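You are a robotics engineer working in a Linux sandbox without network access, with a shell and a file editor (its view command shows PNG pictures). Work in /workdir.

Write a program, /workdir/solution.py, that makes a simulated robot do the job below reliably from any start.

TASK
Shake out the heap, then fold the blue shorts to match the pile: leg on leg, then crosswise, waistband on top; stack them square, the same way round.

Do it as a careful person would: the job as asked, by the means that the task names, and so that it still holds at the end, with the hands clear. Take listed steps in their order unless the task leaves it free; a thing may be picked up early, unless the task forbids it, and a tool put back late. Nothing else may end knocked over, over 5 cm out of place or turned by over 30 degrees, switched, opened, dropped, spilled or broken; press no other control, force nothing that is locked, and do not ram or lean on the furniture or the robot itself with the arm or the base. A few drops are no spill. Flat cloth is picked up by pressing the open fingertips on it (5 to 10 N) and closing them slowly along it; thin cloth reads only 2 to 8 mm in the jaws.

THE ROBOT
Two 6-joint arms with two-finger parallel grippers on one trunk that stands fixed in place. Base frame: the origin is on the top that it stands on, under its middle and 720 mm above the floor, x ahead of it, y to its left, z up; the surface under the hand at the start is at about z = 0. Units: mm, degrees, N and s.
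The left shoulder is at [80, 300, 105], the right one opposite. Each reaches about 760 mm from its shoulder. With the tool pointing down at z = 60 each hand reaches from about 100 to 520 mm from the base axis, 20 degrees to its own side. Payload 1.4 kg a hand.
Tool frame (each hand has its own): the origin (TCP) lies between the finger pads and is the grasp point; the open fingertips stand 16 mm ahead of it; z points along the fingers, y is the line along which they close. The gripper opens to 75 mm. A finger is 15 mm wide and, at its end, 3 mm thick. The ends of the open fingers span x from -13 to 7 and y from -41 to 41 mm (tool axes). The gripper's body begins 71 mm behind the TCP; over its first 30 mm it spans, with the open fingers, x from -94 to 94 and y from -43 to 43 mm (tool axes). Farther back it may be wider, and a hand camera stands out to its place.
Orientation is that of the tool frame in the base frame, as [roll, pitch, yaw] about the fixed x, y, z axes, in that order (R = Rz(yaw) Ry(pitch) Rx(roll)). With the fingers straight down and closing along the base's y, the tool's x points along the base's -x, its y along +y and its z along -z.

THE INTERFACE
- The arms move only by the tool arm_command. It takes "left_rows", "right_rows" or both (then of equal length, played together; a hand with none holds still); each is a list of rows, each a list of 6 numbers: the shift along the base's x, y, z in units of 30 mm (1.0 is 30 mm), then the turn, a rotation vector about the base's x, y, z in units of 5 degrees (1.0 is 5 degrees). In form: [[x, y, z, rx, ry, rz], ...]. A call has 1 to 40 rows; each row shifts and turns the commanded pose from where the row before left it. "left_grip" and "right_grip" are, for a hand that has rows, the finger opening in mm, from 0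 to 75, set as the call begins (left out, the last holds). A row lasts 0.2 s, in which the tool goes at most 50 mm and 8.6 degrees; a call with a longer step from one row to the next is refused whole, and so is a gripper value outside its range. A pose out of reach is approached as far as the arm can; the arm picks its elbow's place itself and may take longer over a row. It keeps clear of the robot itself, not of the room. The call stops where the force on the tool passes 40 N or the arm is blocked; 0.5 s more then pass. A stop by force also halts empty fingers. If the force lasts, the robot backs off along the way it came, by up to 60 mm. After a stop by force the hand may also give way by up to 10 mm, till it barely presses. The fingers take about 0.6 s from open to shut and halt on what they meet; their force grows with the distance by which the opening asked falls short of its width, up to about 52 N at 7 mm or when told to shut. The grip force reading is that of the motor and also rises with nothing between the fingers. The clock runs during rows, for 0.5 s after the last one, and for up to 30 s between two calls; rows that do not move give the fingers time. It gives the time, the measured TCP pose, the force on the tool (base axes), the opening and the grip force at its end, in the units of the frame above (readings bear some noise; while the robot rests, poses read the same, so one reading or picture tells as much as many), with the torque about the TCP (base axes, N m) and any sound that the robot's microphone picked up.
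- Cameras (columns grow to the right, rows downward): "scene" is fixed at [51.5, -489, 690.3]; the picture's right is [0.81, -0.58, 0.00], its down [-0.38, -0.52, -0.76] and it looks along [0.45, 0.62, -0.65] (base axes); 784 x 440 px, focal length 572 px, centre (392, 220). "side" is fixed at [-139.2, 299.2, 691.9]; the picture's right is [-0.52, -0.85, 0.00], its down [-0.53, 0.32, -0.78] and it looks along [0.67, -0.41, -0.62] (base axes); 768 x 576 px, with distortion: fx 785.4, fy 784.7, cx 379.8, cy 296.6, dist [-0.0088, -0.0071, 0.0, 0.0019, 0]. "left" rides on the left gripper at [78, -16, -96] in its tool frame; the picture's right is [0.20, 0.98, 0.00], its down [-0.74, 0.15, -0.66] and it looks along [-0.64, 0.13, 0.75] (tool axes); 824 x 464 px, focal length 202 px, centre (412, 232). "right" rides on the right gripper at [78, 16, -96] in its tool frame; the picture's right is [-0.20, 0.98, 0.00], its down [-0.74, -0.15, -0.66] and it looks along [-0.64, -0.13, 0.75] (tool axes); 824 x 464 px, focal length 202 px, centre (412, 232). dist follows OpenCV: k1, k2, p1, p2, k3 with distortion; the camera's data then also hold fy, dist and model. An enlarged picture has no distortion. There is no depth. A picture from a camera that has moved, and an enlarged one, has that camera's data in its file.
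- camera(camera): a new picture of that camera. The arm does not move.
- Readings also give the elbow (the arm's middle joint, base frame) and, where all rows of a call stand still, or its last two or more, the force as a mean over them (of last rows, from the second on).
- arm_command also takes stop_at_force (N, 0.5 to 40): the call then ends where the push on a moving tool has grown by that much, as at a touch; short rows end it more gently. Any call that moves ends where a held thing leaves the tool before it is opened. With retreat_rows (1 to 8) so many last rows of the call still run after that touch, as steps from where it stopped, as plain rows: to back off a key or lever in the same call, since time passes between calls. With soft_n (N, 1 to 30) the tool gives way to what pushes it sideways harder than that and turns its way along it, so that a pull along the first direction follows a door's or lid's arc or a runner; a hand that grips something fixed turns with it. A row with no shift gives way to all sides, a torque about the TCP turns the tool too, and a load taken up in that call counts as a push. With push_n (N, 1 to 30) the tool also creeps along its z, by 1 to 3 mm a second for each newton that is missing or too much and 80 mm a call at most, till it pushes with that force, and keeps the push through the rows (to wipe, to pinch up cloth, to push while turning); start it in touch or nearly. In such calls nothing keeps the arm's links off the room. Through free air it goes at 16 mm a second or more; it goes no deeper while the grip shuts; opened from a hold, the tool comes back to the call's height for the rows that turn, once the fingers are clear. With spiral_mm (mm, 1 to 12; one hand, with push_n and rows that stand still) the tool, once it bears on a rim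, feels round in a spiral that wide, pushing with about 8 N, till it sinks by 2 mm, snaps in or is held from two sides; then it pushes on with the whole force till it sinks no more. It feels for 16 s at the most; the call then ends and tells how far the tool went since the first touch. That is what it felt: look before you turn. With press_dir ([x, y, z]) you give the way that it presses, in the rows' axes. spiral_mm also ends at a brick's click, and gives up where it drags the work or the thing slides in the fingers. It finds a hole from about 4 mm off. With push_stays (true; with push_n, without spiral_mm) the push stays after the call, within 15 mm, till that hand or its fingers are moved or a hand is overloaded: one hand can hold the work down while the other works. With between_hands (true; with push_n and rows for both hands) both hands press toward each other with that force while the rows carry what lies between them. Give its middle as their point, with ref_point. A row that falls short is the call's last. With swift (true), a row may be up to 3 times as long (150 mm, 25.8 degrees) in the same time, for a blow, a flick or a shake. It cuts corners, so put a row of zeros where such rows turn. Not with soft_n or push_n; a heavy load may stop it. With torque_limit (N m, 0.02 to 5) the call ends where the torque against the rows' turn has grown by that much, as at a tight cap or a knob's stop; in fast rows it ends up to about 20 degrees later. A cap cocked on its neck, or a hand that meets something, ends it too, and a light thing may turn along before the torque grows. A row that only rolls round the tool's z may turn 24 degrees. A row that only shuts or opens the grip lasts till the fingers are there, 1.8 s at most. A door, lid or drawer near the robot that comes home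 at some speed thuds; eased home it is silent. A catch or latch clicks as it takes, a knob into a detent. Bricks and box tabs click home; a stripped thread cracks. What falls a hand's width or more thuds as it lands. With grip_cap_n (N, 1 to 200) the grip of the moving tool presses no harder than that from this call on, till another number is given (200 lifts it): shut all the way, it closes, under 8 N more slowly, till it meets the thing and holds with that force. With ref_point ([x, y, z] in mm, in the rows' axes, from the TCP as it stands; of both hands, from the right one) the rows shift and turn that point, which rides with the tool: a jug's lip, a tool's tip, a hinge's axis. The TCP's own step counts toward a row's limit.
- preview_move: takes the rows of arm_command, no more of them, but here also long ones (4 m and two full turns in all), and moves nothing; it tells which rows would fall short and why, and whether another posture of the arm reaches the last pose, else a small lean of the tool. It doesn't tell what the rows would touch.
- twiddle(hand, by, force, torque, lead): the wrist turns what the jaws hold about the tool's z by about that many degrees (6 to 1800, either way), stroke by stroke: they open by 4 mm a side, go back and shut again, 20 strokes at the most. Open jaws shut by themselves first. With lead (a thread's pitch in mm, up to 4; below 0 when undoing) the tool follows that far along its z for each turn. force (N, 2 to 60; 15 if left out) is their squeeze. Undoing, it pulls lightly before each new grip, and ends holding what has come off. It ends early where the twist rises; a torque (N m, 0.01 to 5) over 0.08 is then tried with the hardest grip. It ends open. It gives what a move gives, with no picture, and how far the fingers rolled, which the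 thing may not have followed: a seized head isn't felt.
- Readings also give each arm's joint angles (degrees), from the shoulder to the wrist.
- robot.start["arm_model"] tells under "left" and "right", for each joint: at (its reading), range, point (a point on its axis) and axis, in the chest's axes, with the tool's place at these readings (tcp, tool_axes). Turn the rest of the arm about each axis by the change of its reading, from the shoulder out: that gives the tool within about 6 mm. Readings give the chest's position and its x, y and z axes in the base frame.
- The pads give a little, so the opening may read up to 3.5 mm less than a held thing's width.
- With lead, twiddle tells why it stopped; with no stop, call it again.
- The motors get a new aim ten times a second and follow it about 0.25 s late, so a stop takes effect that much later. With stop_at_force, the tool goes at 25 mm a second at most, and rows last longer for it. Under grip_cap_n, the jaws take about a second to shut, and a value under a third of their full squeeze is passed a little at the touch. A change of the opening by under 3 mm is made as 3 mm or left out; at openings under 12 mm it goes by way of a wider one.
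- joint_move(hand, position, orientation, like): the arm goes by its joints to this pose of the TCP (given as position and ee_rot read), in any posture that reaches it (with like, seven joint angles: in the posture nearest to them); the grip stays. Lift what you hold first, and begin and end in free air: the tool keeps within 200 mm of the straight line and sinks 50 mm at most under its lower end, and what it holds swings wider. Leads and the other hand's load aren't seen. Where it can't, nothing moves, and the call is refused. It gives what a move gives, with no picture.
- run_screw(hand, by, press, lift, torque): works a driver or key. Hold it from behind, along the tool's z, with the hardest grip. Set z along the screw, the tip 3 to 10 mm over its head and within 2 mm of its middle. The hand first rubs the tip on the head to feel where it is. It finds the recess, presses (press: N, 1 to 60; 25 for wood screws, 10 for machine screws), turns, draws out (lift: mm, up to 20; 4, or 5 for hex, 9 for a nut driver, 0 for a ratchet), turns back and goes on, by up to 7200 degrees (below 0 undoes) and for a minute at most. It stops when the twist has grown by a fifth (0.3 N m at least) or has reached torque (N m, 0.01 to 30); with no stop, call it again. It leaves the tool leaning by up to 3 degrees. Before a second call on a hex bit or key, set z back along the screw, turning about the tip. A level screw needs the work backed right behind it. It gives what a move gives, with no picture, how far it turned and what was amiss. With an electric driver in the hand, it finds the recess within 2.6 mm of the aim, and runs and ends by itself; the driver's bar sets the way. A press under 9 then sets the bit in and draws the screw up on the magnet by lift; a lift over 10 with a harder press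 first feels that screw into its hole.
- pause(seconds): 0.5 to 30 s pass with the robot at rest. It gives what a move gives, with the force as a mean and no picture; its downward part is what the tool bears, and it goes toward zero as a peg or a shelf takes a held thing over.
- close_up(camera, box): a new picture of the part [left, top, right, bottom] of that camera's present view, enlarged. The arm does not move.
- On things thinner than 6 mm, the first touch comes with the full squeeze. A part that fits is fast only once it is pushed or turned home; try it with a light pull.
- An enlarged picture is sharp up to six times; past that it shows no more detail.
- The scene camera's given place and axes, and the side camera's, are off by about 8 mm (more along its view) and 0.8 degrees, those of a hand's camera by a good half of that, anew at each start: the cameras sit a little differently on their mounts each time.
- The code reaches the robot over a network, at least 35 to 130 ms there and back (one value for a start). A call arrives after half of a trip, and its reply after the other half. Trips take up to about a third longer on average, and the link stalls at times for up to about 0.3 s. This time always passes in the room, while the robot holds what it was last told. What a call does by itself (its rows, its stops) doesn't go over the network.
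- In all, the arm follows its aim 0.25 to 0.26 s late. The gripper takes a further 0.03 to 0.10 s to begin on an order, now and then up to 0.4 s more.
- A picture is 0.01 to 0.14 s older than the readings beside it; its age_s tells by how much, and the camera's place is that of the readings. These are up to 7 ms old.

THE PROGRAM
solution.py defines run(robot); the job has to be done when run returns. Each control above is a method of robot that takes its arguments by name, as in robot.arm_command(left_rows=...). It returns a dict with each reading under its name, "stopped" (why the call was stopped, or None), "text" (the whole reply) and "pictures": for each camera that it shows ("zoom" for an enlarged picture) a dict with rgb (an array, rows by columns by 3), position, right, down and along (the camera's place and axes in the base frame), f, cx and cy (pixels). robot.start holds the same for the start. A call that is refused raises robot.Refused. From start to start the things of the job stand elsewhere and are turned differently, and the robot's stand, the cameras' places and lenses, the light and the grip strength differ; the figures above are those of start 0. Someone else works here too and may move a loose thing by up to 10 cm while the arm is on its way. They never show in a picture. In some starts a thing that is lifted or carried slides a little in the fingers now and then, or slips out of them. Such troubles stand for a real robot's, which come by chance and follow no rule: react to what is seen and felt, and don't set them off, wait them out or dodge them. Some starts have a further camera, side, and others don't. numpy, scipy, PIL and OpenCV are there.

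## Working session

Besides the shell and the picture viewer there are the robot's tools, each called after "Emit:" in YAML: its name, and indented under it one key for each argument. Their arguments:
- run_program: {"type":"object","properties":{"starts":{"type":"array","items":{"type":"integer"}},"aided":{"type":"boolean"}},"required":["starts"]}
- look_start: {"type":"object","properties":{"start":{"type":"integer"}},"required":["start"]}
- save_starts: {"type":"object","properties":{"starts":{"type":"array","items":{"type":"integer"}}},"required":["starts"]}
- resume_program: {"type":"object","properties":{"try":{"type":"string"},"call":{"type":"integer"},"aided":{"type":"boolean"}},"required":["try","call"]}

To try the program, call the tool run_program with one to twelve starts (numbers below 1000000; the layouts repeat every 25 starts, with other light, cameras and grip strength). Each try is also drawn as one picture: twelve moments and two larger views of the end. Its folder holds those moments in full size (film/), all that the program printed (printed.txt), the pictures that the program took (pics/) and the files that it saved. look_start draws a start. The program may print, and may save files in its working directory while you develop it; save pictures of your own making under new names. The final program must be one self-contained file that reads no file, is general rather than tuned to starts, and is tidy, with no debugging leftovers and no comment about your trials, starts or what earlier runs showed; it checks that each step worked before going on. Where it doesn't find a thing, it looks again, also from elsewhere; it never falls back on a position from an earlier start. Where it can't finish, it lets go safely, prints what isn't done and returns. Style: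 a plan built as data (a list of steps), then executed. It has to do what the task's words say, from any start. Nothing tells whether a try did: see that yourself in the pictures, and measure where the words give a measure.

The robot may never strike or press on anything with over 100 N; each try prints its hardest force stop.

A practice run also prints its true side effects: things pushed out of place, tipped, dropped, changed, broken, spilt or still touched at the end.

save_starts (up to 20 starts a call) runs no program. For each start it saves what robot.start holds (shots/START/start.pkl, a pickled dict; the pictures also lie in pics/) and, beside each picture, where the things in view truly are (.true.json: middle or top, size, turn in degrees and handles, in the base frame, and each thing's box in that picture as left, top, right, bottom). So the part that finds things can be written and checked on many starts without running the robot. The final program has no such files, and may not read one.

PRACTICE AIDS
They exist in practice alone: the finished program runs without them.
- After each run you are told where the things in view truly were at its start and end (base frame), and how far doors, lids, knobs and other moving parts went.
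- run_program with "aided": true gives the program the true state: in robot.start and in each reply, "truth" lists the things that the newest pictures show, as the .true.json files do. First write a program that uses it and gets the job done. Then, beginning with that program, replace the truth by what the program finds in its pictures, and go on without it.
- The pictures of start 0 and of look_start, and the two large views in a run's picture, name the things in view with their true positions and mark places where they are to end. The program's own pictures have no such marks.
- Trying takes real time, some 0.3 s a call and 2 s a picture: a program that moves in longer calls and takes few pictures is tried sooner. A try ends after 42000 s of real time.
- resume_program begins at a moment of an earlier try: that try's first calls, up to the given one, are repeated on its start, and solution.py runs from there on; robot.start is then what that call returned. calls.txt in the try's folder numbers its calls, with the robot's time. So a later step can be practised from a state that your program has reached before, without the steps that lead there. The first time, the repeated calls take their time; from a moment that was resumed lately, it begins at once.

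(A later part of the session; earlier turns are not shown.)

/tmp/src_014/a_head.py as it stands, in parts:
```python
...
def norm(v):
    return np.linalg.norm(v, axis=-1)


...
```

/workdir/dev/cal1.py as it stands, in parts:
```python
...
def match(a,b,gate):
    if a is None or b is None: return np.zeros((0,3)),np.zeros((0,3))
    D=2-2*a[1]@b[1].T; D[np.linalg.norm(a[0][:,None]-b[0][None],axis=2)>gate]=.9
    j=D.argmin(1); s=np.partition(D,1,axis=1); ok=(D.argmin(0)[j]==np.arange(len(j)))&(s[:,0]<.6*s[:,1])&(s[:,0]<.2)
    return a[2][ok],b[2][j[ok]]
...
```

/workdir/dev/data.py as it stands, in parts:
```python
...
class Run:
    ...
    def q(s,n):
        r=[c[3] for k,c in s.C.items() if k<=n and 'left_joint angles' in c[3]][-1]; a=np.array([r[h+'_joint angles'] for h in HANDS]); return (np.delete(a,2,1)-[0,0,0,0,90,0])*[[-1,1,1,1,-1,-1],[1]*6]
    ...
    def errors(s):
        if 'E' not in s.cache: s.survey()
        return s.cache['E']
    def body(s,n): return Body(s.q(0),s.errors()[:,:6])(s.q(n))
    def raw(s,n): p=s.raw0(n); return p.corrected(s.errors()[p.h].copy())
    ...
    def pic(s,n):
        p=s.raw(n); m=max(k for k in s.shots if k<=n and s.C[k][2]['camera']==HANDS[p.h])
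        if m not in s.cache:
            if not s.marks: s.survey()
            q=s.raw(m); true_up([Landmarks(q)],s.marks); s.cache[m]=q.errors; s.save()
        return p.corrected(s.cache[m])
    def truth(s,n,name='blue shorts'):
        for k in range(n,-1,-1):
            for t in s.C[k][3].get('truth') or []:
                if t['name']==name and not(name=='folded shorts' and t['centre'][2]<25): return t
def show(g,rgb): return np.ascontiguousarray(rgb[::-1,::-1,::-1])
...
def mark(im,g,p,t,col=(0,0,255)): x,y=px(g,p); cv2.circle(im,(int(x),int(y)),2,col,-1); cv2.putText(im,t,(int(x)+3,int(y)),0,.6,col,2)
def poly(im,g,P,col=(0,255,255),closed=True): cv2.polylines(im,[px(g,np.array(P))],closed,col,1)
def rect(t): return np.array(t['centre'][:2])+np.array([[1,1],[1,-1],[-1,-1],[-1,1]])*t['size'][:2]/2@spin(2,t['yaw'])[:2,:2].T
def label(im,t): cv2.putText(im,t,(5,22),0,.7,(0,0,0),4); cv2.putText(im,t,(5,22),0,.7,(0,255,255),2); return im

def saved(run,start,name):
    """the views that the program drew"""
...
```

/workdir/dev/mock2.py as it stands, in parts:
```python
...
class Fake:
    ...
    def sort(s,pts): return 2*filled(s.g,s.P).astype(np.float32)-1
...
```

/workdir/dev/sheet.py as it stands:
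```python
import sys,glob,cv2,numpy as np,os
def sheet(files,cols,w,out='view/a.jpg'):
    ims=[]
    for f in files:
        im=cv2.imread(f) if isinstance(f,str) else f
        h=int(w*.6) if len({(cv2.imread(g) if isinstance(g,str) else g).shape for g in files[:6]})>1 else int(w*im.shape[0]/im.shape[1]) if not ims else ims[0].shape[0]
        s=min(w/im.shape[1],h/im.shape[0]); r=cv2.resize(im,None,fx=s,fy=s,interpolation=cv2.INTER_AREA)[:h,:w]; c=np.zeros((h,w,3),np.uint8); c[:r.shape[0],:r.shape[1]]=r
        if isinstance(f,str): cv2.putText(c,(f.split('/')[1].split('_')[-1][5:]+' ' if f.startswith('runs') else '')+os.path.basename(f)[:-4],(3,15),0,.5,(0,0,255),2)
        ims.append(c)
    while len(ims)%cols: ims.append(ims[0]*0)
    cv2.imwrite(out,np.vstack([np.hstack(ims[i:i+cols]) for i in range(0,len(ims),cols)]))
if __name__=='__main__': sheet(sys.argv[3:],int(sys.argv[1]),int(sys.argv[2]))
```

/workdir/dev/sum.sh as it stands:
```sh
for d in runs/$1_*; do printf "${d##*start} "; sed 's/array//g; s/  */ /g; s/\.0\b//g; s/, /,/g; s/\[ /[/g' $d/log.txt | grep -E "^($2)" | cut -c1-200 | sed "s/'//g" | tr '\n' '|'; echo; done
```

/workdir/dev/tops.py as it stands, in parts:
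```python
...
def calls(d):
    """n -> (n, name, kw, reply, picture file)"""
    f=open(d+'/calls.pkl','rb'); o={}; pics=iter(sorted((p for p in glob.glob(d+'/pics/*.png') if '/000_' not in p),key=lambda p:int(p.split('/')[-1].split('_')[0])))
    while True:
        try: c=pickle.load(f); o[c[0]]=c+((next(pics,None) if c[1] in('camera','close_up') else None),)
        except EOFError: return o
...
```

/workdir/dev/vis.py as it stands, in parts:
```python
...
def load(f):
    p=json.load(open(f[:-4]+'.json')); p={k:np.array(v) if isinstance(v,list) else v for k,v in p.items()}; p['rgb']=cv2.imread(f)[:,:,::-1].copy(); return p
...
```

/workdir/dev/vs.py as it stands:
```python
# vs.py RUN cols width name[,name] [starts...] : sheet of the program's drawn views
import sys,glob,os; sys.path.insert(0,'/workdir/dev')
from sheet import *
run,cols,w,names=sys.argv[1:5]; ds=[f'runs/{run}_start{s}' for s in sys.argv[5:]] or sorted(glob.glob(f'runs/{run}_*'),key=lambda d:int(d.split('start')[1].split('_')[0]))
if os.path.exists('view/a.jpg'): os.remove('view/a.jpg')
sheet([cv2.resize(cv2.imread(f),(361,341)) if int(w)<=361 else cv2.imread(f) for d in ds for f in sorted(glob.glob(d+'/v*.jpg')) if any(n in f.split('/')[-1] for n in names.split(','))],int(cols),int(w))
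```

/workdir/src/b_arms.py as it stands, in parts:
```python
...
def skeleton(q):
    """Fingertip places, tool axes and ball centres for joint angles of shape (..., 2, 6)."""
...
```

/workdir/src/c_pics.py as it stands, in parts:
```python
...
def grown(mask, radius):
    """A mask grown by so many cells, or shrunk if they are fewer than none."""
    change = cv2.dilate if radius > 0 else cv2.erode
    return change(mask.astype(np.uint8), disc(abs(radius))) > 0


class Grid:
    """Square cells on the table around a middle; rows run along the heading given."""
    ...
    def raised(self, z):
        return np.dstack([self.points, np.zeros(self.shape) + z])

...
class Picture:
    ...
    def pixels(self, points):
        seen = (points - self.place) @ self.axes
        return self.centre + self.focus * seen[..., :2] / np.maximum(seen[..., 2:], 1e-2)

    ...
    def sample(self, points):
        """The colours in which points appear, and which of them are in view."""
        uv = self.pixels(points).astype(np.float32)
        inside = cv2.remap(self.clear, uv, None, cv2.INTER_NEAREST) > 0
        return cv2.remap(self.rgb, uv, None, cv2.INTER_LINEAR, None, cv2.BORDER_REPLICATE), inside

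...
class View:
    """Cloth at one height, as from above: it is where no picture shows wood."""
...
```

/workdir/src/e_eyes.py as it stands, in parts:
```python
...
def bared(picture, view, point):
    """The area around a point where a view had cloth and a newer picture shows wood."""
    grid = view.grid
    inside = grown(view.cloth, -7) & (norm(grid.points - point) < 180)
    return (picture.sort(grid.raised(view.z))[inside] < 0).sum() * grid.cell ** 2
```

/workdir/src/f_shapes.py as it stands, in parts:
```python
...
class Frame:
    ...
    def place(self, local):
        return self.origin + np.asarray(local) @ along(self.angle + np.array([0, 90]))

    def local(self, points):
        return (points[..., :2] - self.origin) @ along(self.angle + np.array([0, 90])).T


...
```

```bash
cd /workdir; sh dev/sum.sh 024 "VARIANT|span|hems|overlap|placed|edges|TROUBLE"; grep -c "out of reach" runs/024_*/log.txt | tr '\n' ' '; python3 dev/vs.py 024 4 361 end
```

```text
200 VARIANT {plumb: False,first: -50}|span 290 243|span 372 329|span 372 331|hems [497. 168.2] [498.5 121.7]|hems [495. 142.2] [499. 121.3]|span 372|overlap 0.9321513808387317|placed -50 [[249,219],[242,50]] [69. 67.]|edges [-10. -21.] [282. 271.] [-10. -19. 14. -11.]|
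202 VARIANT {plumb: True,first: -50}|TROUBLE shake out the heap the jaws did not catch all of the cloth|span 290 252|span 385 348|span 385 350|hems [477.2 200.3] [485.2 148.3]|hems [476.6 164.6] [484.8 148.4]|span 367|overlap 0.9194373401534527|placed 10 [[245,238],[234,44]] [67. 66.]|edges [-8. -11.] [276. 291.] [-3. -4. 5. 7.]|
203 VARIANT {plumb: True,first: -50}|span 290 246|span 381 346|span 381 350|hems [489.5 122.5] [488.9 72.6]|hems [489.6 92.5] [489.6 92.5]|span 359|overlap 0.9175722780397786|placed -20 [[247,231],[238,45]] [67. 69.]|edges [-10. -19.] [284. 277.] [-2. -11. 13. -14.]|
204 VARIANT {plumb: False,first: -50}|span 290 242|TROUBLE spread the shorts by their waistband the cloth no longer lies where it was seen|TROUBLE spread the shorts by their waistband the cloth no longer lies where it was seen|TROUBLE spread the shorts by their waistband the cloth no longer lies where it was seen|TROUBLE spread the shorts by their waistband the cloth no longer lies where it was seen|
206 VARIANT {plumb: True,first: -50}|span 290 255|span 308 263|span 308 265|TROUBLE spread the shorts by their waistband the hands did not hold the two ends of the waistband|span 340 284|span 340 284|TROUBLE spread the shorts by their waistband the hands did not hold the two ends of the waistband|span 345 284|span 345 292|TROUBLE spread the shorts by their waistband the hands did not hold the two ends of the waistband|span 339 289|span 339 289|TROUBLE spread the shorts by their waistband the hands did not hold the two ends of the waistband|
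207 VARIANT {plumb: True,first: -50}|span 290 255|span 393 349|span 393 354|hems [485.3 67.2] [483.2 29.1]|hems [476.9 46.2] [483.7 27.6]|span 372|overlap 0.924447133158567|placed -50 [[248,233],[236,45]] [71. 67.]|edges [-6. -11.] [284. 283.] [-3. 1. 14. -9.]|
210 VARIANT {plumb: False,first: -50}|span 290 242|span 376 338|span 376 340|hems [497.8 135.2] [491.2 117.8]|span 362|overlap 0.9214966490418617|placed -50 [[245,228],[235,46]] [70. 68.]|edges [-8. -11.] [282. 285.] [-6. -9. 12. 3.]|
211 VARIANT {plumb: True,first: -50}|span 290 241|span 341 335|span 381 345|hems [479.6 173.9] [491.8 137.8]|hems [480.5 153.7] [490.9 138.8]|span 354|overlap 0.9016805034815212|placed -20 [[248,238],[236,44]] [70. 68.]|edges [-4. -9.] [278. 295.] [0. -7. 8. 11.]|
214 VARIANT {plumb: True,first: -50}|span 290 258|span 388 358|span 388 356|hems [493.6 127.2] [491.9 71.3]|hems [488.8 92.3] [491.4 72.5]|span 372|overlap 0.9175315847067016|placed 0 [[247,235],[234,44]] [67. 67.]|edges [-8. -9.] [282. 291.] [-2. 1. 13. 8.]|
216 VARIANT {plumb: False,first: -50}|TROUBLE shake out the heap a hand did not get to the cloth|TROUBLE shake out the heap the jaws did not catch all of the cloth|TROUBLE spread the shorts by their waistband the jaws did not catch all of the cloth|TROUBLE spread the shorts by their waistband the arms were stopped (stopped in row 8 (left hand): the force on the tool passed its limit at 45 N (the readings are from after the stop); the commanded p|span 265 241|span 265 231|TROUBLE spread the shorts by their waistband the hands did not hold the two ends of the waistband|span 404 377|span 444 394|hems [514.4 141.6] [514.4 141.6]|span 392|overlap 0.6922204449614657|TROUBLE fold leg on leg the legs do not lie on each other|TROUBLE spread the shorts by their waistband the cloth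 is out of reach|
218 VARIANT {plumb: True,first: -50}|span 290 247|span 369 349|span 409 355|hems [492.7 177. ] [486.8 152.8]|span 358|overlap 0.903162384617948|placed 10 [[252,234],[238,44]] [70. 66.]|edges [-8. -7.] [282. 283.] [-6. -3. 12. -1.]|
223 VARIANT {plumb: True,first: -50}|span 290 243|span 374 349|span 374 348|hems [490.7 146. ] [487.8 68.1]|hems [486. 91.9] [486. 91.9]|span 366|overlap 0.9292035398230089|placed -50 [[247,228],[233,44]] [69. 68.]|edges [-0. -13.] [290. 275.] [4. -7. 19. -13.]|
runs/024_start200/log.txt:0 runs/024_start202/log.txt:28 runs/024_start203/log.txt:0 runs/024_start204/log.txt:0 runs/024_start206/log.txt:0 runs/024_start207/log.txt:0 runs/024_start210/log.txt:0 runs/024_start211/log.txt:0 runs/024_start214/log.txt:0 runs/024_start216/log.txt:36 runs/024_start218/log.txt:0 runs/024_start223/log.txt:0 
```

View /workdir/view/a.jpg

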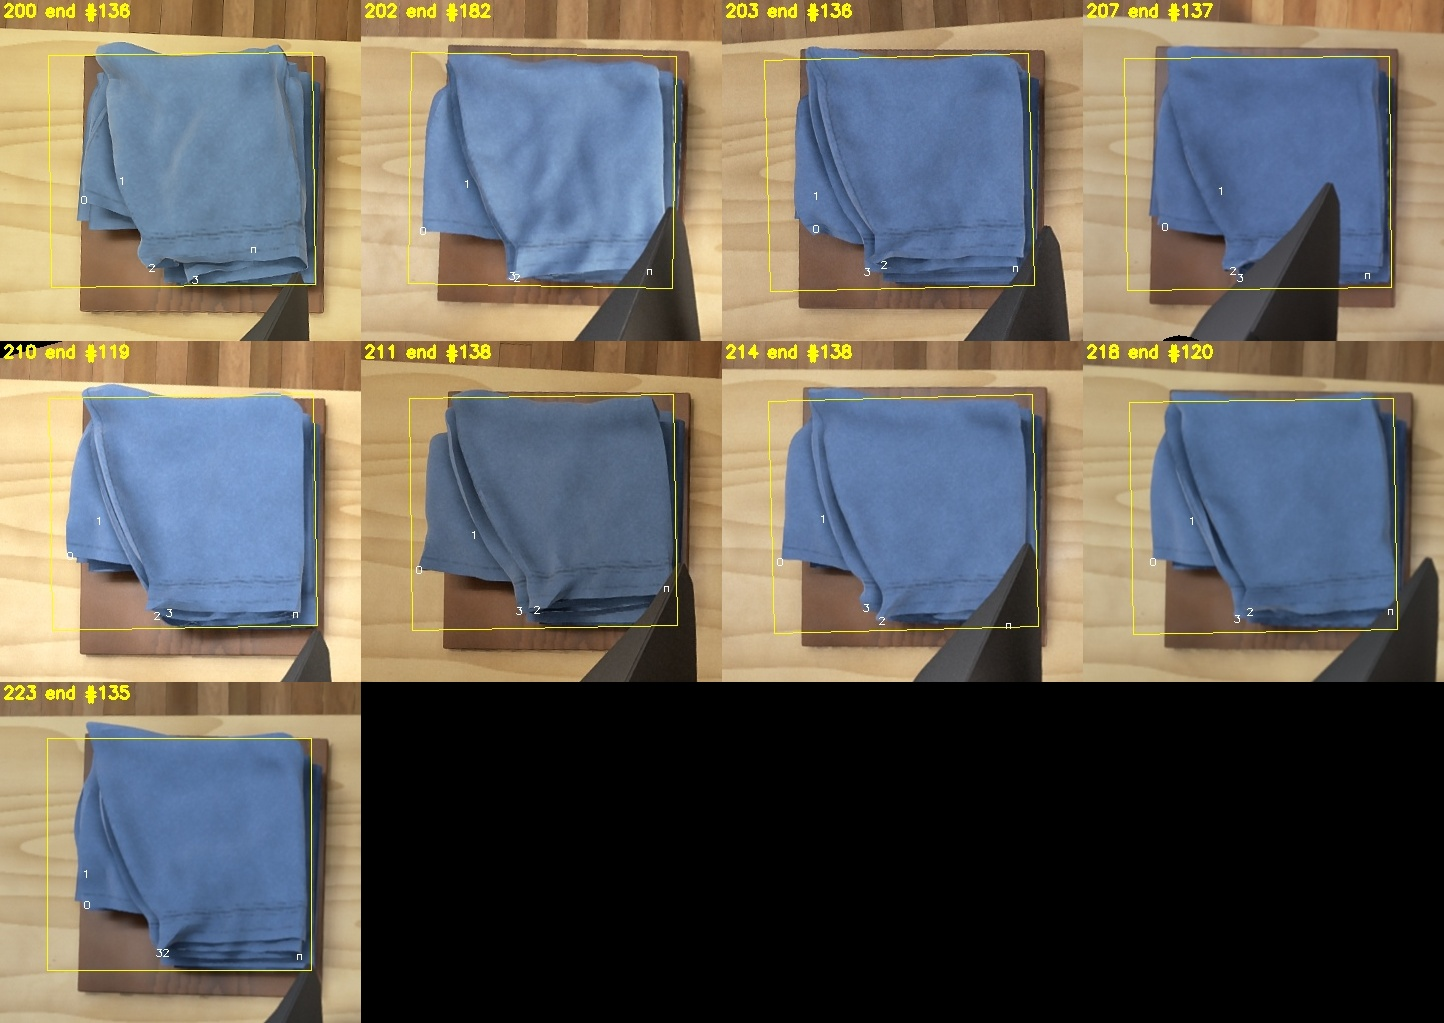

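```bash
cd /workdir && sh dev/sum.sh 024 "end|grips"; for s in 216 202; do echo == $s; grep -v "camera\|close_up" runs/024_start$s/log.txt | sed 's/real=[0-9]* cpu=[0-9.]*//; s/array//g; s/  */ /g; s/hand out of reach, approached as far as the arm can: row [0-9]* //; s/F\[[^]]*\]//g; s/n\[[^]]*\]//' | awk '/^pinch/{c++} c>=2' | head -14 | cut -c1-210; done; python3 dev/vs.py 024 5 300 first 204 206
```

```text
200 grips [[255,228],[241,49]] 175 179|end [[101,261,52],[124,216,44],[20,180,71],[6,129,61],[43,57,52]] quad [[278,246],[18,187],[19,-5],[253,4]] 97|
202 grips [[252,243],[233,45]] 194 200|end [[64,288,43],[121,235,43],[8,175,81],[10,181,56],[16,15,55]] quad [[63,293],[16,2],[252,4],[276,262]] 85|
203 grips [[252,238],[232,45]] 189 194|end [[66,250,47],[105,250,44],[24,167,93],[15,189,54],[20,10,51]] quad [[58,257],[20,10],[255,4],[269,256]] 93|
204 
206 
207 grips [[252,242],[233,44]] 194 195|end [[69,263,44],[112,197,43],[16,182,81],[8,174,58],[11,20,60]] quad [[281,262],[70,277],[12,10],[262,8]] 88|
210 grips [[251,236],[235,44]] 188 190|end [[83,278,45],[125,243,43],[11,173,85],[15,159,62],[14,7,66]] quad [[282,253],[81,281],[13,2],[255,2]] 88|
211 grips [[250,246],[233,44]] 198 198|end [[66,293,51],[109,227,44],[19,151,76],[17,172,53],[45,-5,48]] quad [[258,269],[66,293],[37,-12],[256,7]] 86|
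214 grips [[251,243],[233,43]] 195 202|end [[76,293,44],[128,241,43],[5,170,73],[21,189,55],[1,18,47]] quad [[77,294],[0,10],[254,5],[281,260]] 83|
216 
218 grips [[260,241],[233,41]] 196 199|end [[77,278,44],[125,232,44],[16,161,74],[7,177,63],[17,-7,53]] quad [[270,262],[77,293],[17,-7],[269,12]] 87|
223 grips [[252,238],[231,42]] 192 194|end [[73,258,44],[110,259,44],[15,163,77],[16,172,48],[13,2,57]] quad [[70,265],[13,2],[264,3],[277,261]] 81|
== 216
pinch 0.8 [[13.0, 14.0, 115.0, 62.0, 14.0, 15.0], [69.0, 64.0, 33.0, 71.0, 29.0, 63.0]] {1: (([296., 192., 0.]), 4, 5)}
#25 t=31.2 12 {'swift': True, 'right_grip': 50.0} L[287. 320. 27.]  w4.3/55 R[268. 174. 64.]  w50.0/0  
#26 t=32.0 1 L[287. 320. 27.]  w4.3/56 R[286. 192. 79.]  w50.0/0  
#27 t=33.2 3 L[289. 316. 29.]  w4.3/56 R[296. 192. 46.]  w50.0/0  
#28 t=34.1 1 L[288. 316. 29.]  w4.3/55 R[294. 184. 31.]  w50.0/0  
#29 t=34.9 1 L[288. 316. 29.]  w4.3/55 R[296. 197. 46.]  w50.0/0  
TROUBLE shake out the heap a hand did not get to the cloth
#30 t=40.3 22 {'swift': True} L[368. 193. 587.]  w4.3/55 R[ 397. -110. 592.]  w50.0/0  
#31 t=42.5 8 {'swift': True} L[375. 195. 587.]  w4.3/55 R[ 392. -112. 598.]  w50.0/0  
#32 t=50.1 33 {'swift': True} L[203. 190. 36.]  w4.1/55 R[ 211. -121. 31.]  w50.0/0  
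#33 t=51.7 1 {'left_grip': 45} L[203. 188. 35.]  w45.1/0 R[ 213. -118. 30.]  w50.0/0  
#34 t=53.1 4 L[200. 190. 88.]  w45.1/0 R[ 213. -118. 30.]  w50.0/0  
#35 t=56.6 13 {'swift': True, 'left_grip': 75, 'right_grip': 75} L[254. 176. 487.]  w75.1/0 R[ 430. -287. 405.]  w75.1/0  
#36 t=57.4 1 L[254. 177. 487.]  w75.1/0 R[ 430. -286. 405.]  w75.1/0  
== 202
pinch 0.5 [[25.0, 4.0, 129.0, 61.0, 25.0, 49.0], [74.0, 64.0, 30.0, 75.0, 22.0, 79.0]] {1: (([248., 202., 0.]), 3, -1)}
#24 t=30.9 12 {'swift': True, 'right_grip': 50.0} L[235. 335. 22.]  w6.0/40 R[203. 212. 81.]  w50.0/0  
#25 t=32.4 7 L[236. 332. 24.]  w6.0/40 R[222. 214. 65.]  w50.0/0  left (row 4: the arm would meet the other arm; short by 1.0 mm and 3.0 degrees) right hand out of reach, approached as far as the arm can: row 4
#26 t=33.5 2 L[236. 331. 23.]  w6.0/40 R[222. 218. 60.]  w50.0/0  left (row 1: the arm would meet the other arm; short by 0.0 mm and 4.0 degrees) right hand out of reach, approached as far as the arm can: row 1
#27 t=34.5 3 L[236. 331. 23.]  w6.0/40 R[222. 213. 53.]  w50.0/0  right (row 1: the arm would meet the other arm; short by 7.0 mm and 5.0 degrees)
#28 t=35.2 3 L[236. 332. 23.]  w6.0/40 R[222. 213. 53.]  w50.0/0  right (row 1: the arm would meet the other arm; short by 10.0 mm and 6.0 degrees)
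#29 t=36.0 7 L[236. 332. 24.]  w6.0/40 R[222. 213. 53.]  w50.0/0  right (row 1: the arm would meet the other arm; short by 13.0 mm and 6.0 degrees)
#30 t=36.9 6 L[237. 333. 24.]  w6.0/40 R[222. 213. 53.]  w50.0/0  right (row 1: the arm would meet the other arm; short by 16.0 mm and 7.0 degrees)
#31 t=37.8 5 L[237. 333. 24.]  w6.0/39 R[222. 213. 53.]  w50.0/0  right (row 1: the arm would meet the other arm; short by 21.0 mm and 7.0 degrees)
#32 t=38.5 4 L[239. 334. 24.]  w6.0/40 R[222. 214. 53.]  w50.0/0  right (row 1: the arm would meet the other arm; short by 24.0 mm and 7.0 degrees)
#33 t=39.3 3 L[241. 335. 25.]  w6.0/39 R[222. 214. 53.]  w50.0/0  right (row 1: the arm would meet the other arm; short by 26.0 mm and 7.0 degrees)
#34 t=40.6 3 {'grip_cap_n': 70, 'right_grip': 0} L[241. 336. 25.]  w6.0/39 R[222. 214. 53.]  w0.0/43  right (row 1: the arm would meet the other arm; short by 25.0 mm and 7.0 degrees)
#35 t=41.4 3 {'grip_cap_n': 200} L[241. 336. 25.]  w6.0/40 R[222. 214. 53.]  w0.0/43  right (row 1: the arm would meet the other arm; short by 26.0 mm and 7.0 degrees)
TRY 7 {1: (1.5, 50, 0.0, ([-11.7, -3.3, 31.8]))}
```

View /workdir/view/a.jpg

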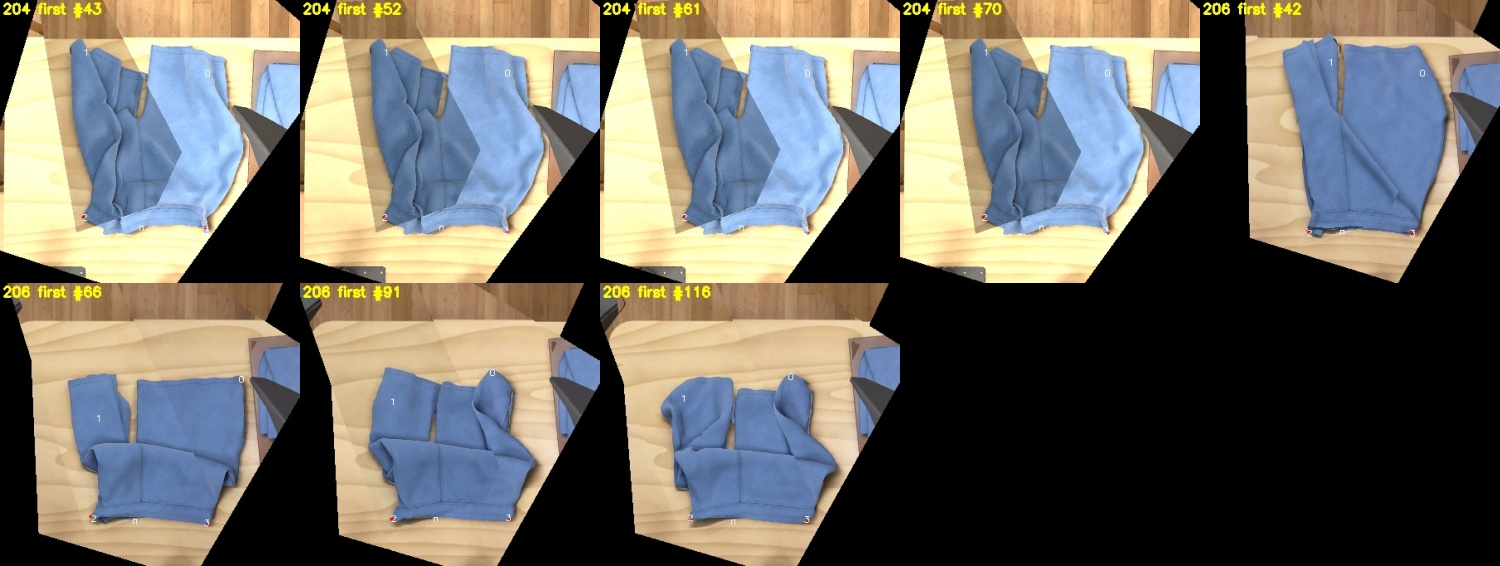

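```bash
cd /workdir && cat > dev/m.py <<'E'
from data import *; from sheet import sheet
ims=[]
for v in saved('024',206,'first'):
    oc=np.array(v.R.truth(v.n)['own_corners']); g=Grid(oc[2,:2]+[20,-30],(70,90),.4)
    hov=[k for k in v.R.shots if k>v.n][0]; p=v.R.raw(hov)
    im=show(g,v.pictures[0].sample(g.raised(6))[0]); mark(im,g,oc[2],''); ims.append(im)
    u,w=p.pixels(oc[2]).astype(int); ims.append(cv2.resize(np.pad(p.rgb,((99,99),(99,99),(0,0)))[w+29:w+139,u+49:u+190,::-1],im.shape[1::-1],interpolation=cv2.INTER_CUBIC))
ims=ims[:6]
v=saved('024',204,'first')[0]
for k in [k for k in v.R.shots if k>v.n][:2]:
    p=v.R.raw(k); pt=v.R.body(k)[0][p.h,:2]; print(k,p.h,bared(p,v,pt),p.wood_blue,p.wood_red)
    g=v.grid; im=show(g,p.sample(g.raised(3))[0]); m=(p.sort(g.raised(3))<0)&grown(v.cloth,-7); im[m[::-1,::-1]]=(0,0,255); ims.append(cv2.resize(im,ims[0].shape[1::-1]))
sheet(ims,4,360)
E
python3 dev/m.py
```

```text
45 0 0.0 -0.33338422 203.0
46 1 2488.0 -0.27383667 255.0
```

View /workdir/view/a.jpg

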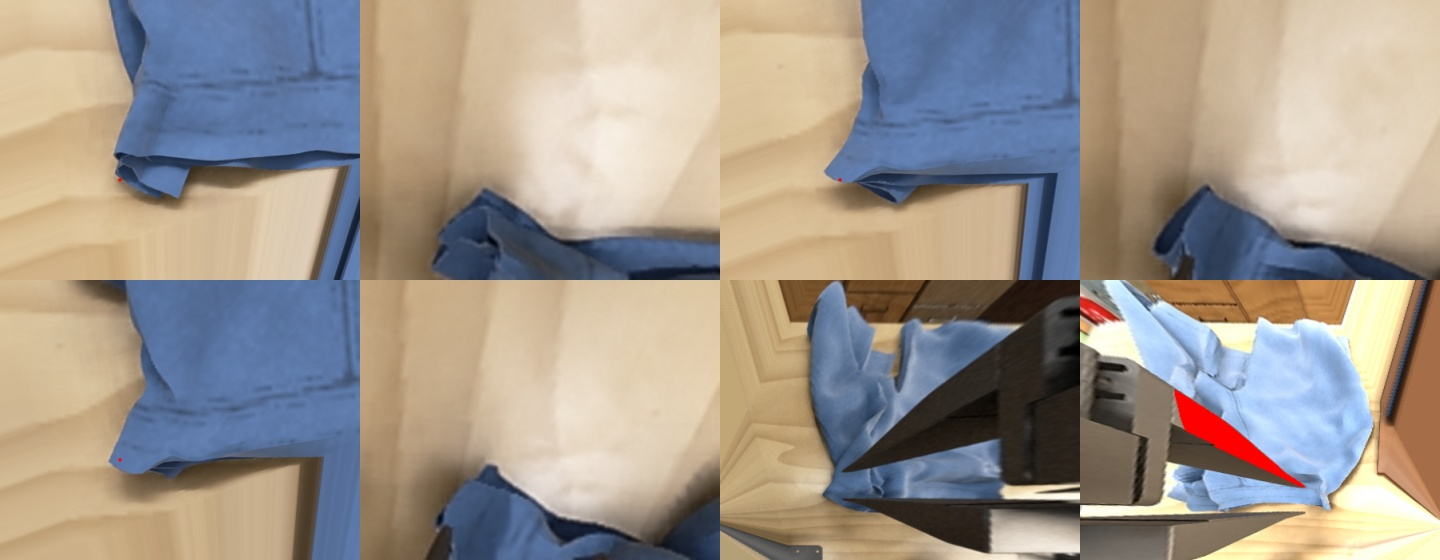

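```bash
cd /workdir && cat > dev/m.py <<'E'
from data import *; import re
def clear(b):
    a=norm(b[0,3:,None]-b[1,None,3:])-BALL_RADII[3:,None]-BALL_RADII[3:]; i=np.unravel_index(a.argmin(),a.shape); p=norm(b[...,:2])-BALL_RADII; j=np.unravel_index(p.argmin(),p.shape)
    o=norm(b[:,9:,None]-b[:,None,:4])-BALL_RADII[9:,None]-BALL_RADII[:4]; k=np.unravel_index(o.argmin(),o.shape)
    return 'apart %.0f L%d R%d pole %.0f %d:%d own %.0f %d:%d-%d'%(a.min(),i[0]+3,i[1]+3,p.min(),*j,o.min(),k[0],k[1]+9,k[2])
for run,s in (('024',202),('024',216),('020',177),('020',190),('020',194),('020',187)):
    R=Run(run,s); last=None
    for l in open(R.d+'/log.txt'):
        m=re.match(r'#(\d+) .*?(left|right) hand out of.*?: (the arm[^;]*|joint \d)',l)
        if m:
            n=int(m[1]); q=R.q(n)
            if (last is None or abs(q-last).max()>12) and (run=='024' or 'meet' in m[3]): print(s,n,m[2],m[3][-12:],q.round().astype(int).tolist(),clear(skeleton(q)[2]),'| true',clear(R.body(n)[2])[:9])
            last=q
    print(R.errors()[:,:6].round(1).tolist())
E
python3 dev/m.py | sed 's/, /,/g'
```

```text
202 25 left he other arm [[16,2,129,60,16,39],[74,58,31,79,20,94]] apart 31 L6 R10 pole 84 1:5 own 46 0:19-1 | true apart 39 
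202 97 right joint 4 [[-19,-15,72,85,-6,77],[52,14,46,87,1,-37]] apart 160 L10 R10 pole 184 1:5 own 160 1:19-3 | true apart 164
[[0.3,0.1,0.0,2.8,1.9,-1.8],[-0.5,0.2,0.1,3.2,-1.1,-6.7]]
216 93 right joint 4 [[-43,-32,101,64,-18,-64],[13,26,51,88,-29,7]] apart 244 L17 R16 pole 150 0:19 own 138 1:19-3 | true apart 241
216 97 left robot's body [[-57,-42,153,36,-28,-34],[58,51,47,86,-2,-110]] apart 51 L13 R20 pole 153 1:4 own 36 0:19-1 | true apart 45 
216 139 right this posture [[-14,0,35,77,-6,111],[50,26,15,65,5,-101]] apart 153 L12 R13 pole 181 1:5 own 263 0:13-3 | true apart 152
216 142 left he other arm [[-16,-8,107,81,-1,81],[61,46,46,80,8,-54]] apart -15 L10 R10 pole 143 1:4 own 129 0:13-2 | true apart -10
216 144 left he other arm [[-16,-8,110,76,-1,78],[66,35,66,73,6,-48]] apart 14 L20 R10 pole 116 1:5 own 133 0:13-2 | true apart 19 
216 145 right joint 4 [[-13,-15,71,84,-3,86],[58,27,25,87,2,-62]] apart 122 L20 R13 pole 154 1:5 own 194 0:13-3 | true apart 117
216 147 left joint 4 [[-12,10,18,85,-3,109],[50,17,34,52,5,-92]] apart 156 L20 R13 pole 186 1:5 own 256 0:13-3 | true apart 157
216 169 left joint 4 [[-16,-15,105,87,-3,72],[51,15,68,86,4,-34]] apart 132 L10 R10 pole 181 1:5 own 112 0:17-1 | true apart 137
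216 172 left joint 4 [[-2,24,22,88,-4,114],[36,25,38,64,5,-100]] apart 237 L20 R13 pole 219 1:4 own 245 0:13-3 | true apart 238
216 188 right this posture [[-53,-21,122,58,-17,-59],[39,57,17,69,8,49]] apart 112 L13 R19 pole 120 0:19 own 137 0:12-1 | true apart 107
[[0.8,0.1,0.1,-0.6,2.1,0.5],[-0.3,-0.0,-0.1,-2.9,-1.8,-3.0]]
177 25 right he other arm [[13,5,126,60,10,24],[77,57,34,76,25,83]] apart 18 L5 R10 pole 70 1:5 own 40 0:19-1 | true apart 27 
[[0.4,0.1,0.1,2.9,1.9,-1.6],[-0.3,0.2,0.1,3.4,-1.4,-6.2]]
190 91 left he other arm [[-29,4,65,65,-9,-56],[64,11,99,54,19,65]] apart 30 L19 R10 pole 114 1:19 own 218 1:9-3 | true apart 34 
[[0.1,0.2,0.0,-2.4,2.5,-2.1],[-0.1,0.0,0.0,0.1,1.4,-4.8]]
194 28 right he other arm [[1,-2,130,54,25,69],[64,50,57,75,8,79]] apart 27 L20 R10 pole 129 1:4 own 102 0:19-1 | true apart 22 
194 125 left he other arm [[-22,41,72,54,-4,-26],[56,38,79,70,-4,62]] apart 30 L19 R10 pole 156 1:19 own 222 1:13-3 | true apart 39 
[[-0.2,-0.1,-0.1,-4.1,0.2,3.1],[0.4,0.1,0.0,-3.7,1.7,0.8]]
[[0.4,0.1,0.1,1.5,1.4,2.0],[0.1,0.1,0.1,6.4,0.6,-2.2]]
```

```bash
cd /workdir && cat > dev/m.py <<'E'
from data import *; from sheet import sheet
ims=[]
for s in (200,203,211,223):
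    R=Run('024',s); t=R.truth(7,'folded shorts'); e=R.truth(max(R.C)); F=Frame(np.array(t['centre'][:2]),t['yaw']-90)
    if s==200: print(t); print(e)
    print(s,t['size'],e['size'],e['yaw'],t['yaw'],F.local(np.array(e['corners'])).round().tolist(),F.local(np.array(e['centre'])))
    g=Grid(F.origin,(190,200),1.2,F.angle); P=[R.pic(n) for n in R.ref]; v=View(g,P,40); im=show(g,P[1].sample(g.raised(40))[0]); poly(im,g,rect(t)); poly(im,g,v.outline,(0,0,255)); poly(im,g,np.array(e['corners'])[:,:2],(0,255,0)); poly(im,g,fit(v,FOLDED)[0].place(FOLDED),(255,255,255)); ims.append(label(im,str(s)))
for s in (200,203,211,223): ims.append(cv2.resize(cv2.imread(glob.glob(f'runs/024_start{s}/v*half.jpg')[0])[70:310,50:320],ims[0].shape[1::-1]))
sheet(ims,4,350)
E
python3 dev/m.py
```

```text
{'name': 'folded shorts', 'centre': [438.0, -299.0, 34.0], 'size': [317.0, 278.0, 16.0], 'yaw': 93.0, 'tilt': 0, 'foot_top_z': [26.0, 42.0]}
{'name': 'blue shorts', 'centre': [460.0, -320.0, 57.0], 'corners': [[576.0, -191.0, 61.0], [319.0, -260.0, 57.0], [328.0, -452.0, 48.0], [561.0, -433.0, 81.0]], 'top_z': 97.0, 'own_corners': [[399.0, -183.0, 52.0], [424.0, -227.0, 44.0], [321.0, -267.0, 71.0], [309.0, -319.0, 61.0]], 'lies_open': 0.26, 'neck': [349.0, -389.0, 52.0]}Traceback (most recent call last):
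  File "/workdir/dev/m.py", line 6, in <module>
    print(s,t['size'],e['size'],e['yaw'],t['yaw'],F.local(np.array(e['corners'])).round().tolist(),F.local(np.array(e['centre'])))
                      ~^^^^^^^^
KeyError: 'size'
```

View /workdir/view/a.jpg

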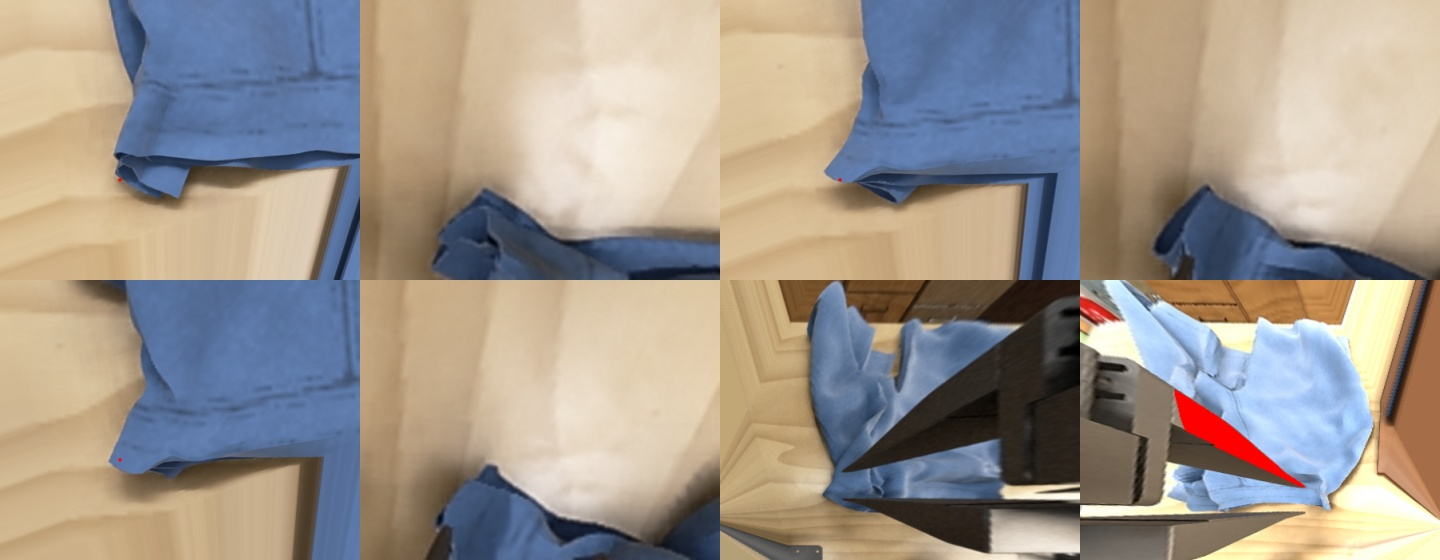

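```bash
cd /workdir && sed -i "s/e\['size'\],e\['yaw'\],//; /if s==200/d" dev/m.py && python3 dev/m.py; python3 - <<'E'
import json,glob
for t in json.load(open(glob.glob('/workdir/shots/0/pics/*scene*.true.json')[0]))['things']: print(t)
E
```

```text
200 [317.0, 278.0, 16.0] 93.0 [[143.0, 101.0], [-117.0, 45.0], [-118.0, -147.0], [116.0, -140.0]] [ 20.9 -22.1]
203 [317.0, 278.0, 16.0] 87.0 [[-73.0, 110.0], [-117.0, -136.0], [118.0, -148.0], [139.0, 103.0]] [ 19.1 -20. ]
211 [317.0, 278.0, 16.0] 94.0 [[125.0, 124.0], [-67.0, 151.0], [-101.0, -153.0], [119.0, -138.0]] [ 19.  -15.4]
223 [317.0, 278.0, 16.0] 90.0 [[-63.0, 119.0], [-121.0, -144.0], [130.0, -143.0], [144.0, 115.0]] [ 23. -23.]
{'name': 'blue shorts', 'centre': [412.0, 127.0, 34.0], 'corners': [[357.0, 265.0, 3.0], [337.0, 35.0, 1.0], [488.0, 36.0, 34.0], [478.0, 266.0, 2.0]], 'top_z': 115.0, 'own_corners': [[454.0, 108.0, 1.0], [472.0, 237.0, 1.0], [370.0, 257.0, 5.0], [314.0, 117.0, 2.0]], 'lies_open': 0.18, 'neck': [407.0, 205.0, 1.0], 'box': [289, 197, 410, 303]}
{'name': 'folded shorts', 'centre': [438.0, -299.0, 34.0], 'size': [317.0, 278.0, 16.0], 'yaw': 93.0, 'tilt': 0, 'foot_top_z': [26.0, 42.0], 'box': [473, 325, 717, 440]}
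{'name': 'folded shorts', 'centre': [457.0, -297.0, 18.0], 'size': [317.0, 278.0, 16.0], 'yaw': 91.0, 'tilt': 0, 'foot_top_z': [7.0, 28.0]}
{'name': 'clothes board', 'centre': [443.0, -302.0, 5.0], 'size': [330.0, 350.0, 10.0], 'yaw': 92.0, 'tilt': 0, 'foot_top_z': [0.0, 10.0], 'box': [416, 293, 734, 440]}
```

View /workdir/view/a.jpg

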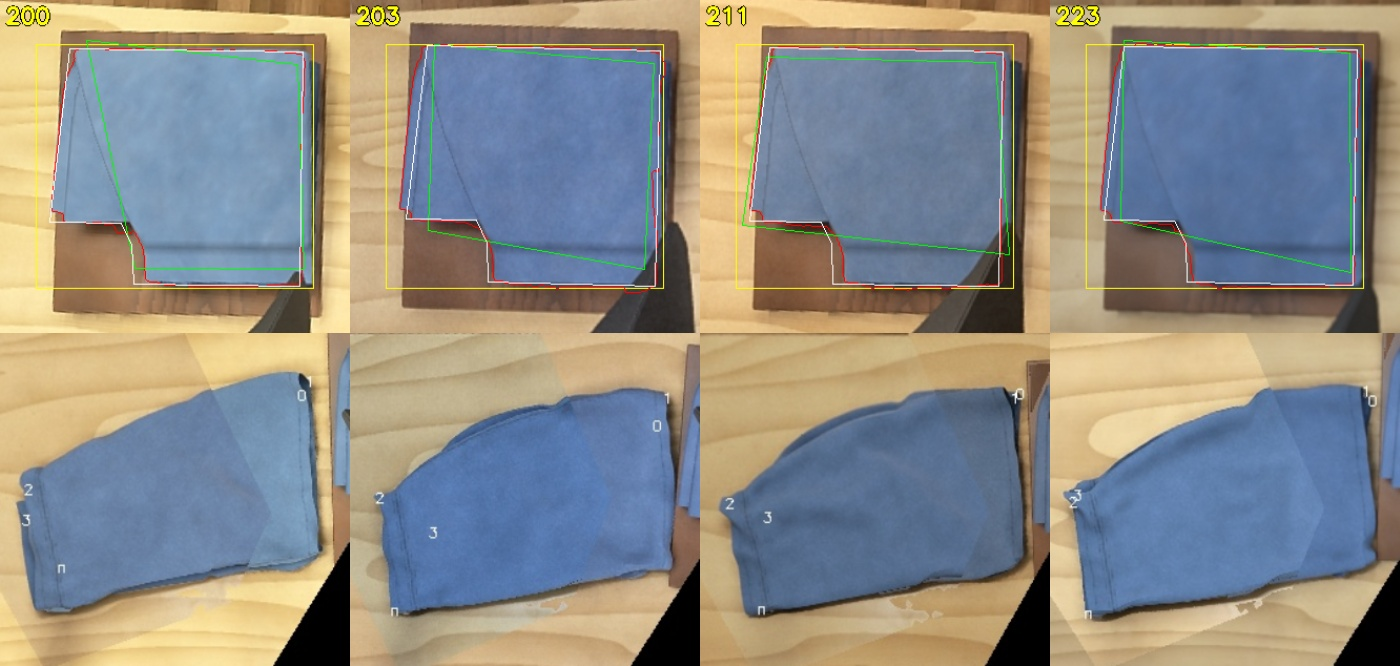

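```bash
cd /workdir && cat > dev/mi.py <<'E'
from data import *; import re
for d in sorted(glob.glob(f'/workdir/runs/{sys.argv[1]}_*')):
    R=Run(sys.argv[1],int(d.split('start')[1])); n=0
    for l in open(d+'/log.txt'):
        if l[0]=='#': n=int(l.split()[0][1:])
        if l.startswith('TRY 7 {0: (3.5'):
            tip=R.body(n)[0][0]; f=lambda k:(np.array(R.truth(k)['neck'])-R.body(k)[0][0]).round().astype(int).tolist(); oc=np.array(R.truth(n-2)['own_corners'])
            print(R.start,'2,3',(oc[2:,:2]-tip[:2]).round().astype(int).tolist(),'n',*[f(k) for k in (n-2,n,n+1,n+3)],'w',*[R.C[k][3].get('left_grip_width') for k in (n,n+3)],R.C[n][3]['right_grip_width'])
E
python3 dev/mi.py 024 | sed 's/, /,/g'; for s in 206 207 211 214; do echo $s $(grep -B1 "^span" runs/024_start$s/log.txt | grep -o "w[0-9.]*/\|^span.*" | tr '\n' ' '); done; python3 dev/vs.py 024 5 300 first 200 202 203 207 210 211 214 218 223
```

```text
200 2,3 [[-52,183],[-76,-122]] n [13,40,3] [13,43,3] [15,36,-21] [-2,3,-41] w 6.1 2.9 5.4
202 2,3 [[-46,187],[-73,-157]] n [-26,13,-2] [-27,3,6] [-30,3,4] [-21,17,13] w 4.6 4.2 3.4
203 2,3 [[-51,191],[-87,-165]] n [-44,8,-3] [-39,8,22] [-42,9,16] [-16,34,24] w 4.4 4.1 4.4
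207 2,3 [[-69,188],[-69,-163]] n [-48,10,-4] [-47,7,11] [-49,9,6] [-16,42,15] w 4.6 4.2 3.0
210 2,3 [[-76,181],[-43,-139]] n [-39,4,-4] [-36,3,21] [-38,4,19] [-25,18,28] w 6.7 4.6 3.5
211 2,3 [[-48,174],[-81,-157]] n [-22,3,3] [-21,2,13] [-24,2,9] [-15,16,16] w 7.6 4.8 4.0
214 2,3 [[-48,189],[-66,-174]] n [-50,-5,-3] [-45,-1,20] [-47,0,15] [-32,32,15] w 6.4 4.2 3.5
216 2,3 [[-8,144],[64,190]] n [44,158,5] [41,163,3] [53,165,-28] [16,-37,-235] w 3.8 3.8 3.5
218 2,3 [[-72,179],[-74,-160]] n [-42,5,-1] [-40,3,25] [-43,5,20] [-33,21,27] w 6.9 4.3 3.1
223 2,3 [[-45,186],[-78,-169]] n [-52,0,-1] [-44,0,24] [-48,-1,15] [-34,32,16] w 7.3 4.4 4.7
206 w4.9/ w3.5/ span 290 255 w3.6/ w2.9/ span 308 263 w3.6/ w2.9/ span 308 265 w3.2/ w2.7/ span 340 284 w3.0/ w2.6/ span 340 284 w4.4/ w2.7/ span 345 284 w3.2/ w2.7/ span 345 292 w4.7/ w2.7/ span 339 289 w4.0/ w2.6/ span 339 289
207 w4.2/ w2.7/ span 290 255 w2.7/ w2.3/ span 393 349 w2.7/ w2.3/ span 393 354 w4.2/ w3.4/ span 372
211 w4.4/ w2.6/ span 290 241 w2.8/ w2.8/ span 341 335 w2.8/ w2.8/ span 381 345 w4.8/ w4.0/ span 354
214 w5.8/ w2.2/ span 290 258 w3.2/ w2.6/ span 388 358 w3.2/ w2.6/ span 388 356 w4.2/ w3.5/ span 372
```

View /workdir/view/a.jpg

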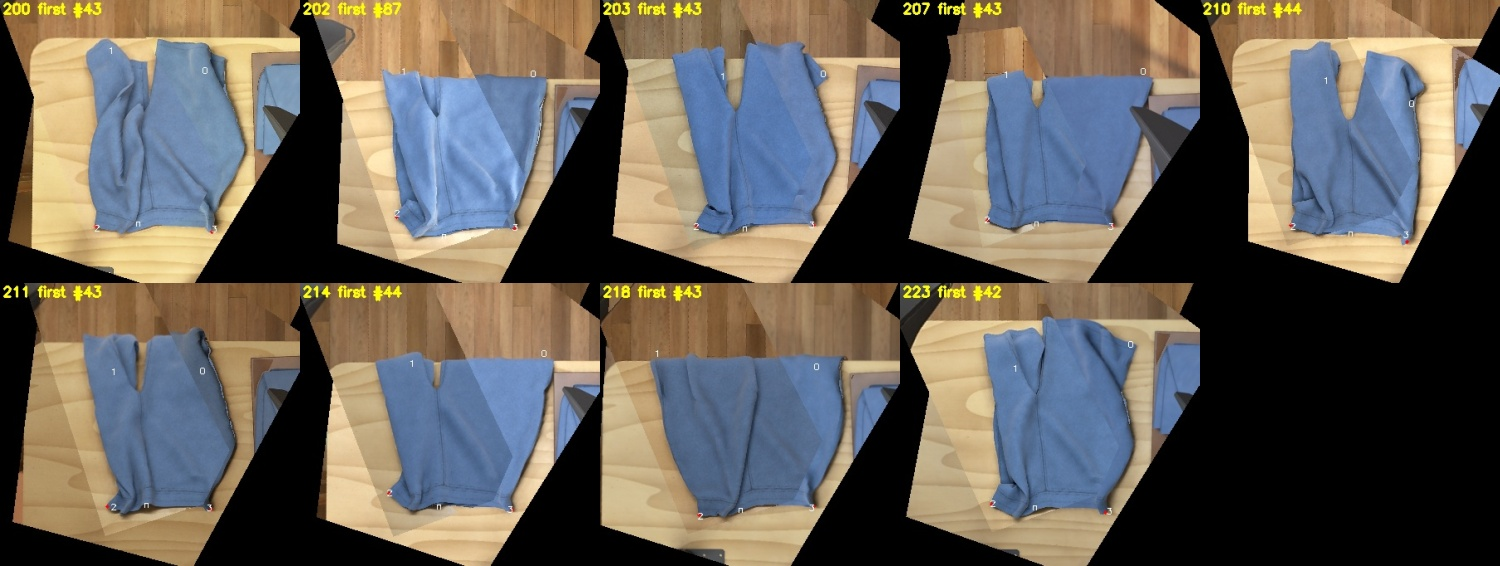

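```bash
cd /workdir && cat > dev/m2.py <<'E'
from data import *
P=[]
for d in sorted(glob.glob('/workdir/runs/02[04]_*')):
    for c in calls(d).values():
        for t in c[3].get('truth') or []:
            if t['name']=='blue shorts' and 'neck' in t and t['top_z']<90 and min(p[2] for p in t['own_corners'])>-1: P.append(t['own_corners']+[t['neck']])
P=np.unique(np.array(P),axis=0)
for a,b in ((0,1),(0,3),(1,2),(0,2),(1,3),(2,3),(4,0),(4,1),(4,2),(4,3)): print(a,b,np.percentile(norm(P[:,a]-P[:,b]),[90,97,99,100]).round())
E
python3 dev/m2.py; python3 - <<'E'
import cv2
im=cv2.imread('/workdir/runs/024_start214/film.png'); print(im.shape); h=im.shape[0]; cv2.imwrite('/workdir/view/a.jpg',cv2.resize(im[int(h*.58):],None,fx=.8,fy=.8))
E
```

```text
0 1 [410. 469. 488. 496.]
0 3 [450. 476. 481. 483.]
1 2 [463. 472. 478. 481.]
0 2 [535. 560. 567. 604.]
1 3 [518. 541. 547. 569.]
2 3 [351. 361. 364. 368.]
4 0 [504. 533. 538. 551.]
4 1 [496. 524. 530. 535.]
4 2 [176. 185. 188. 197.]
4 3 [183. 189. 193. 197.]
(1000, 1280, 3)
```

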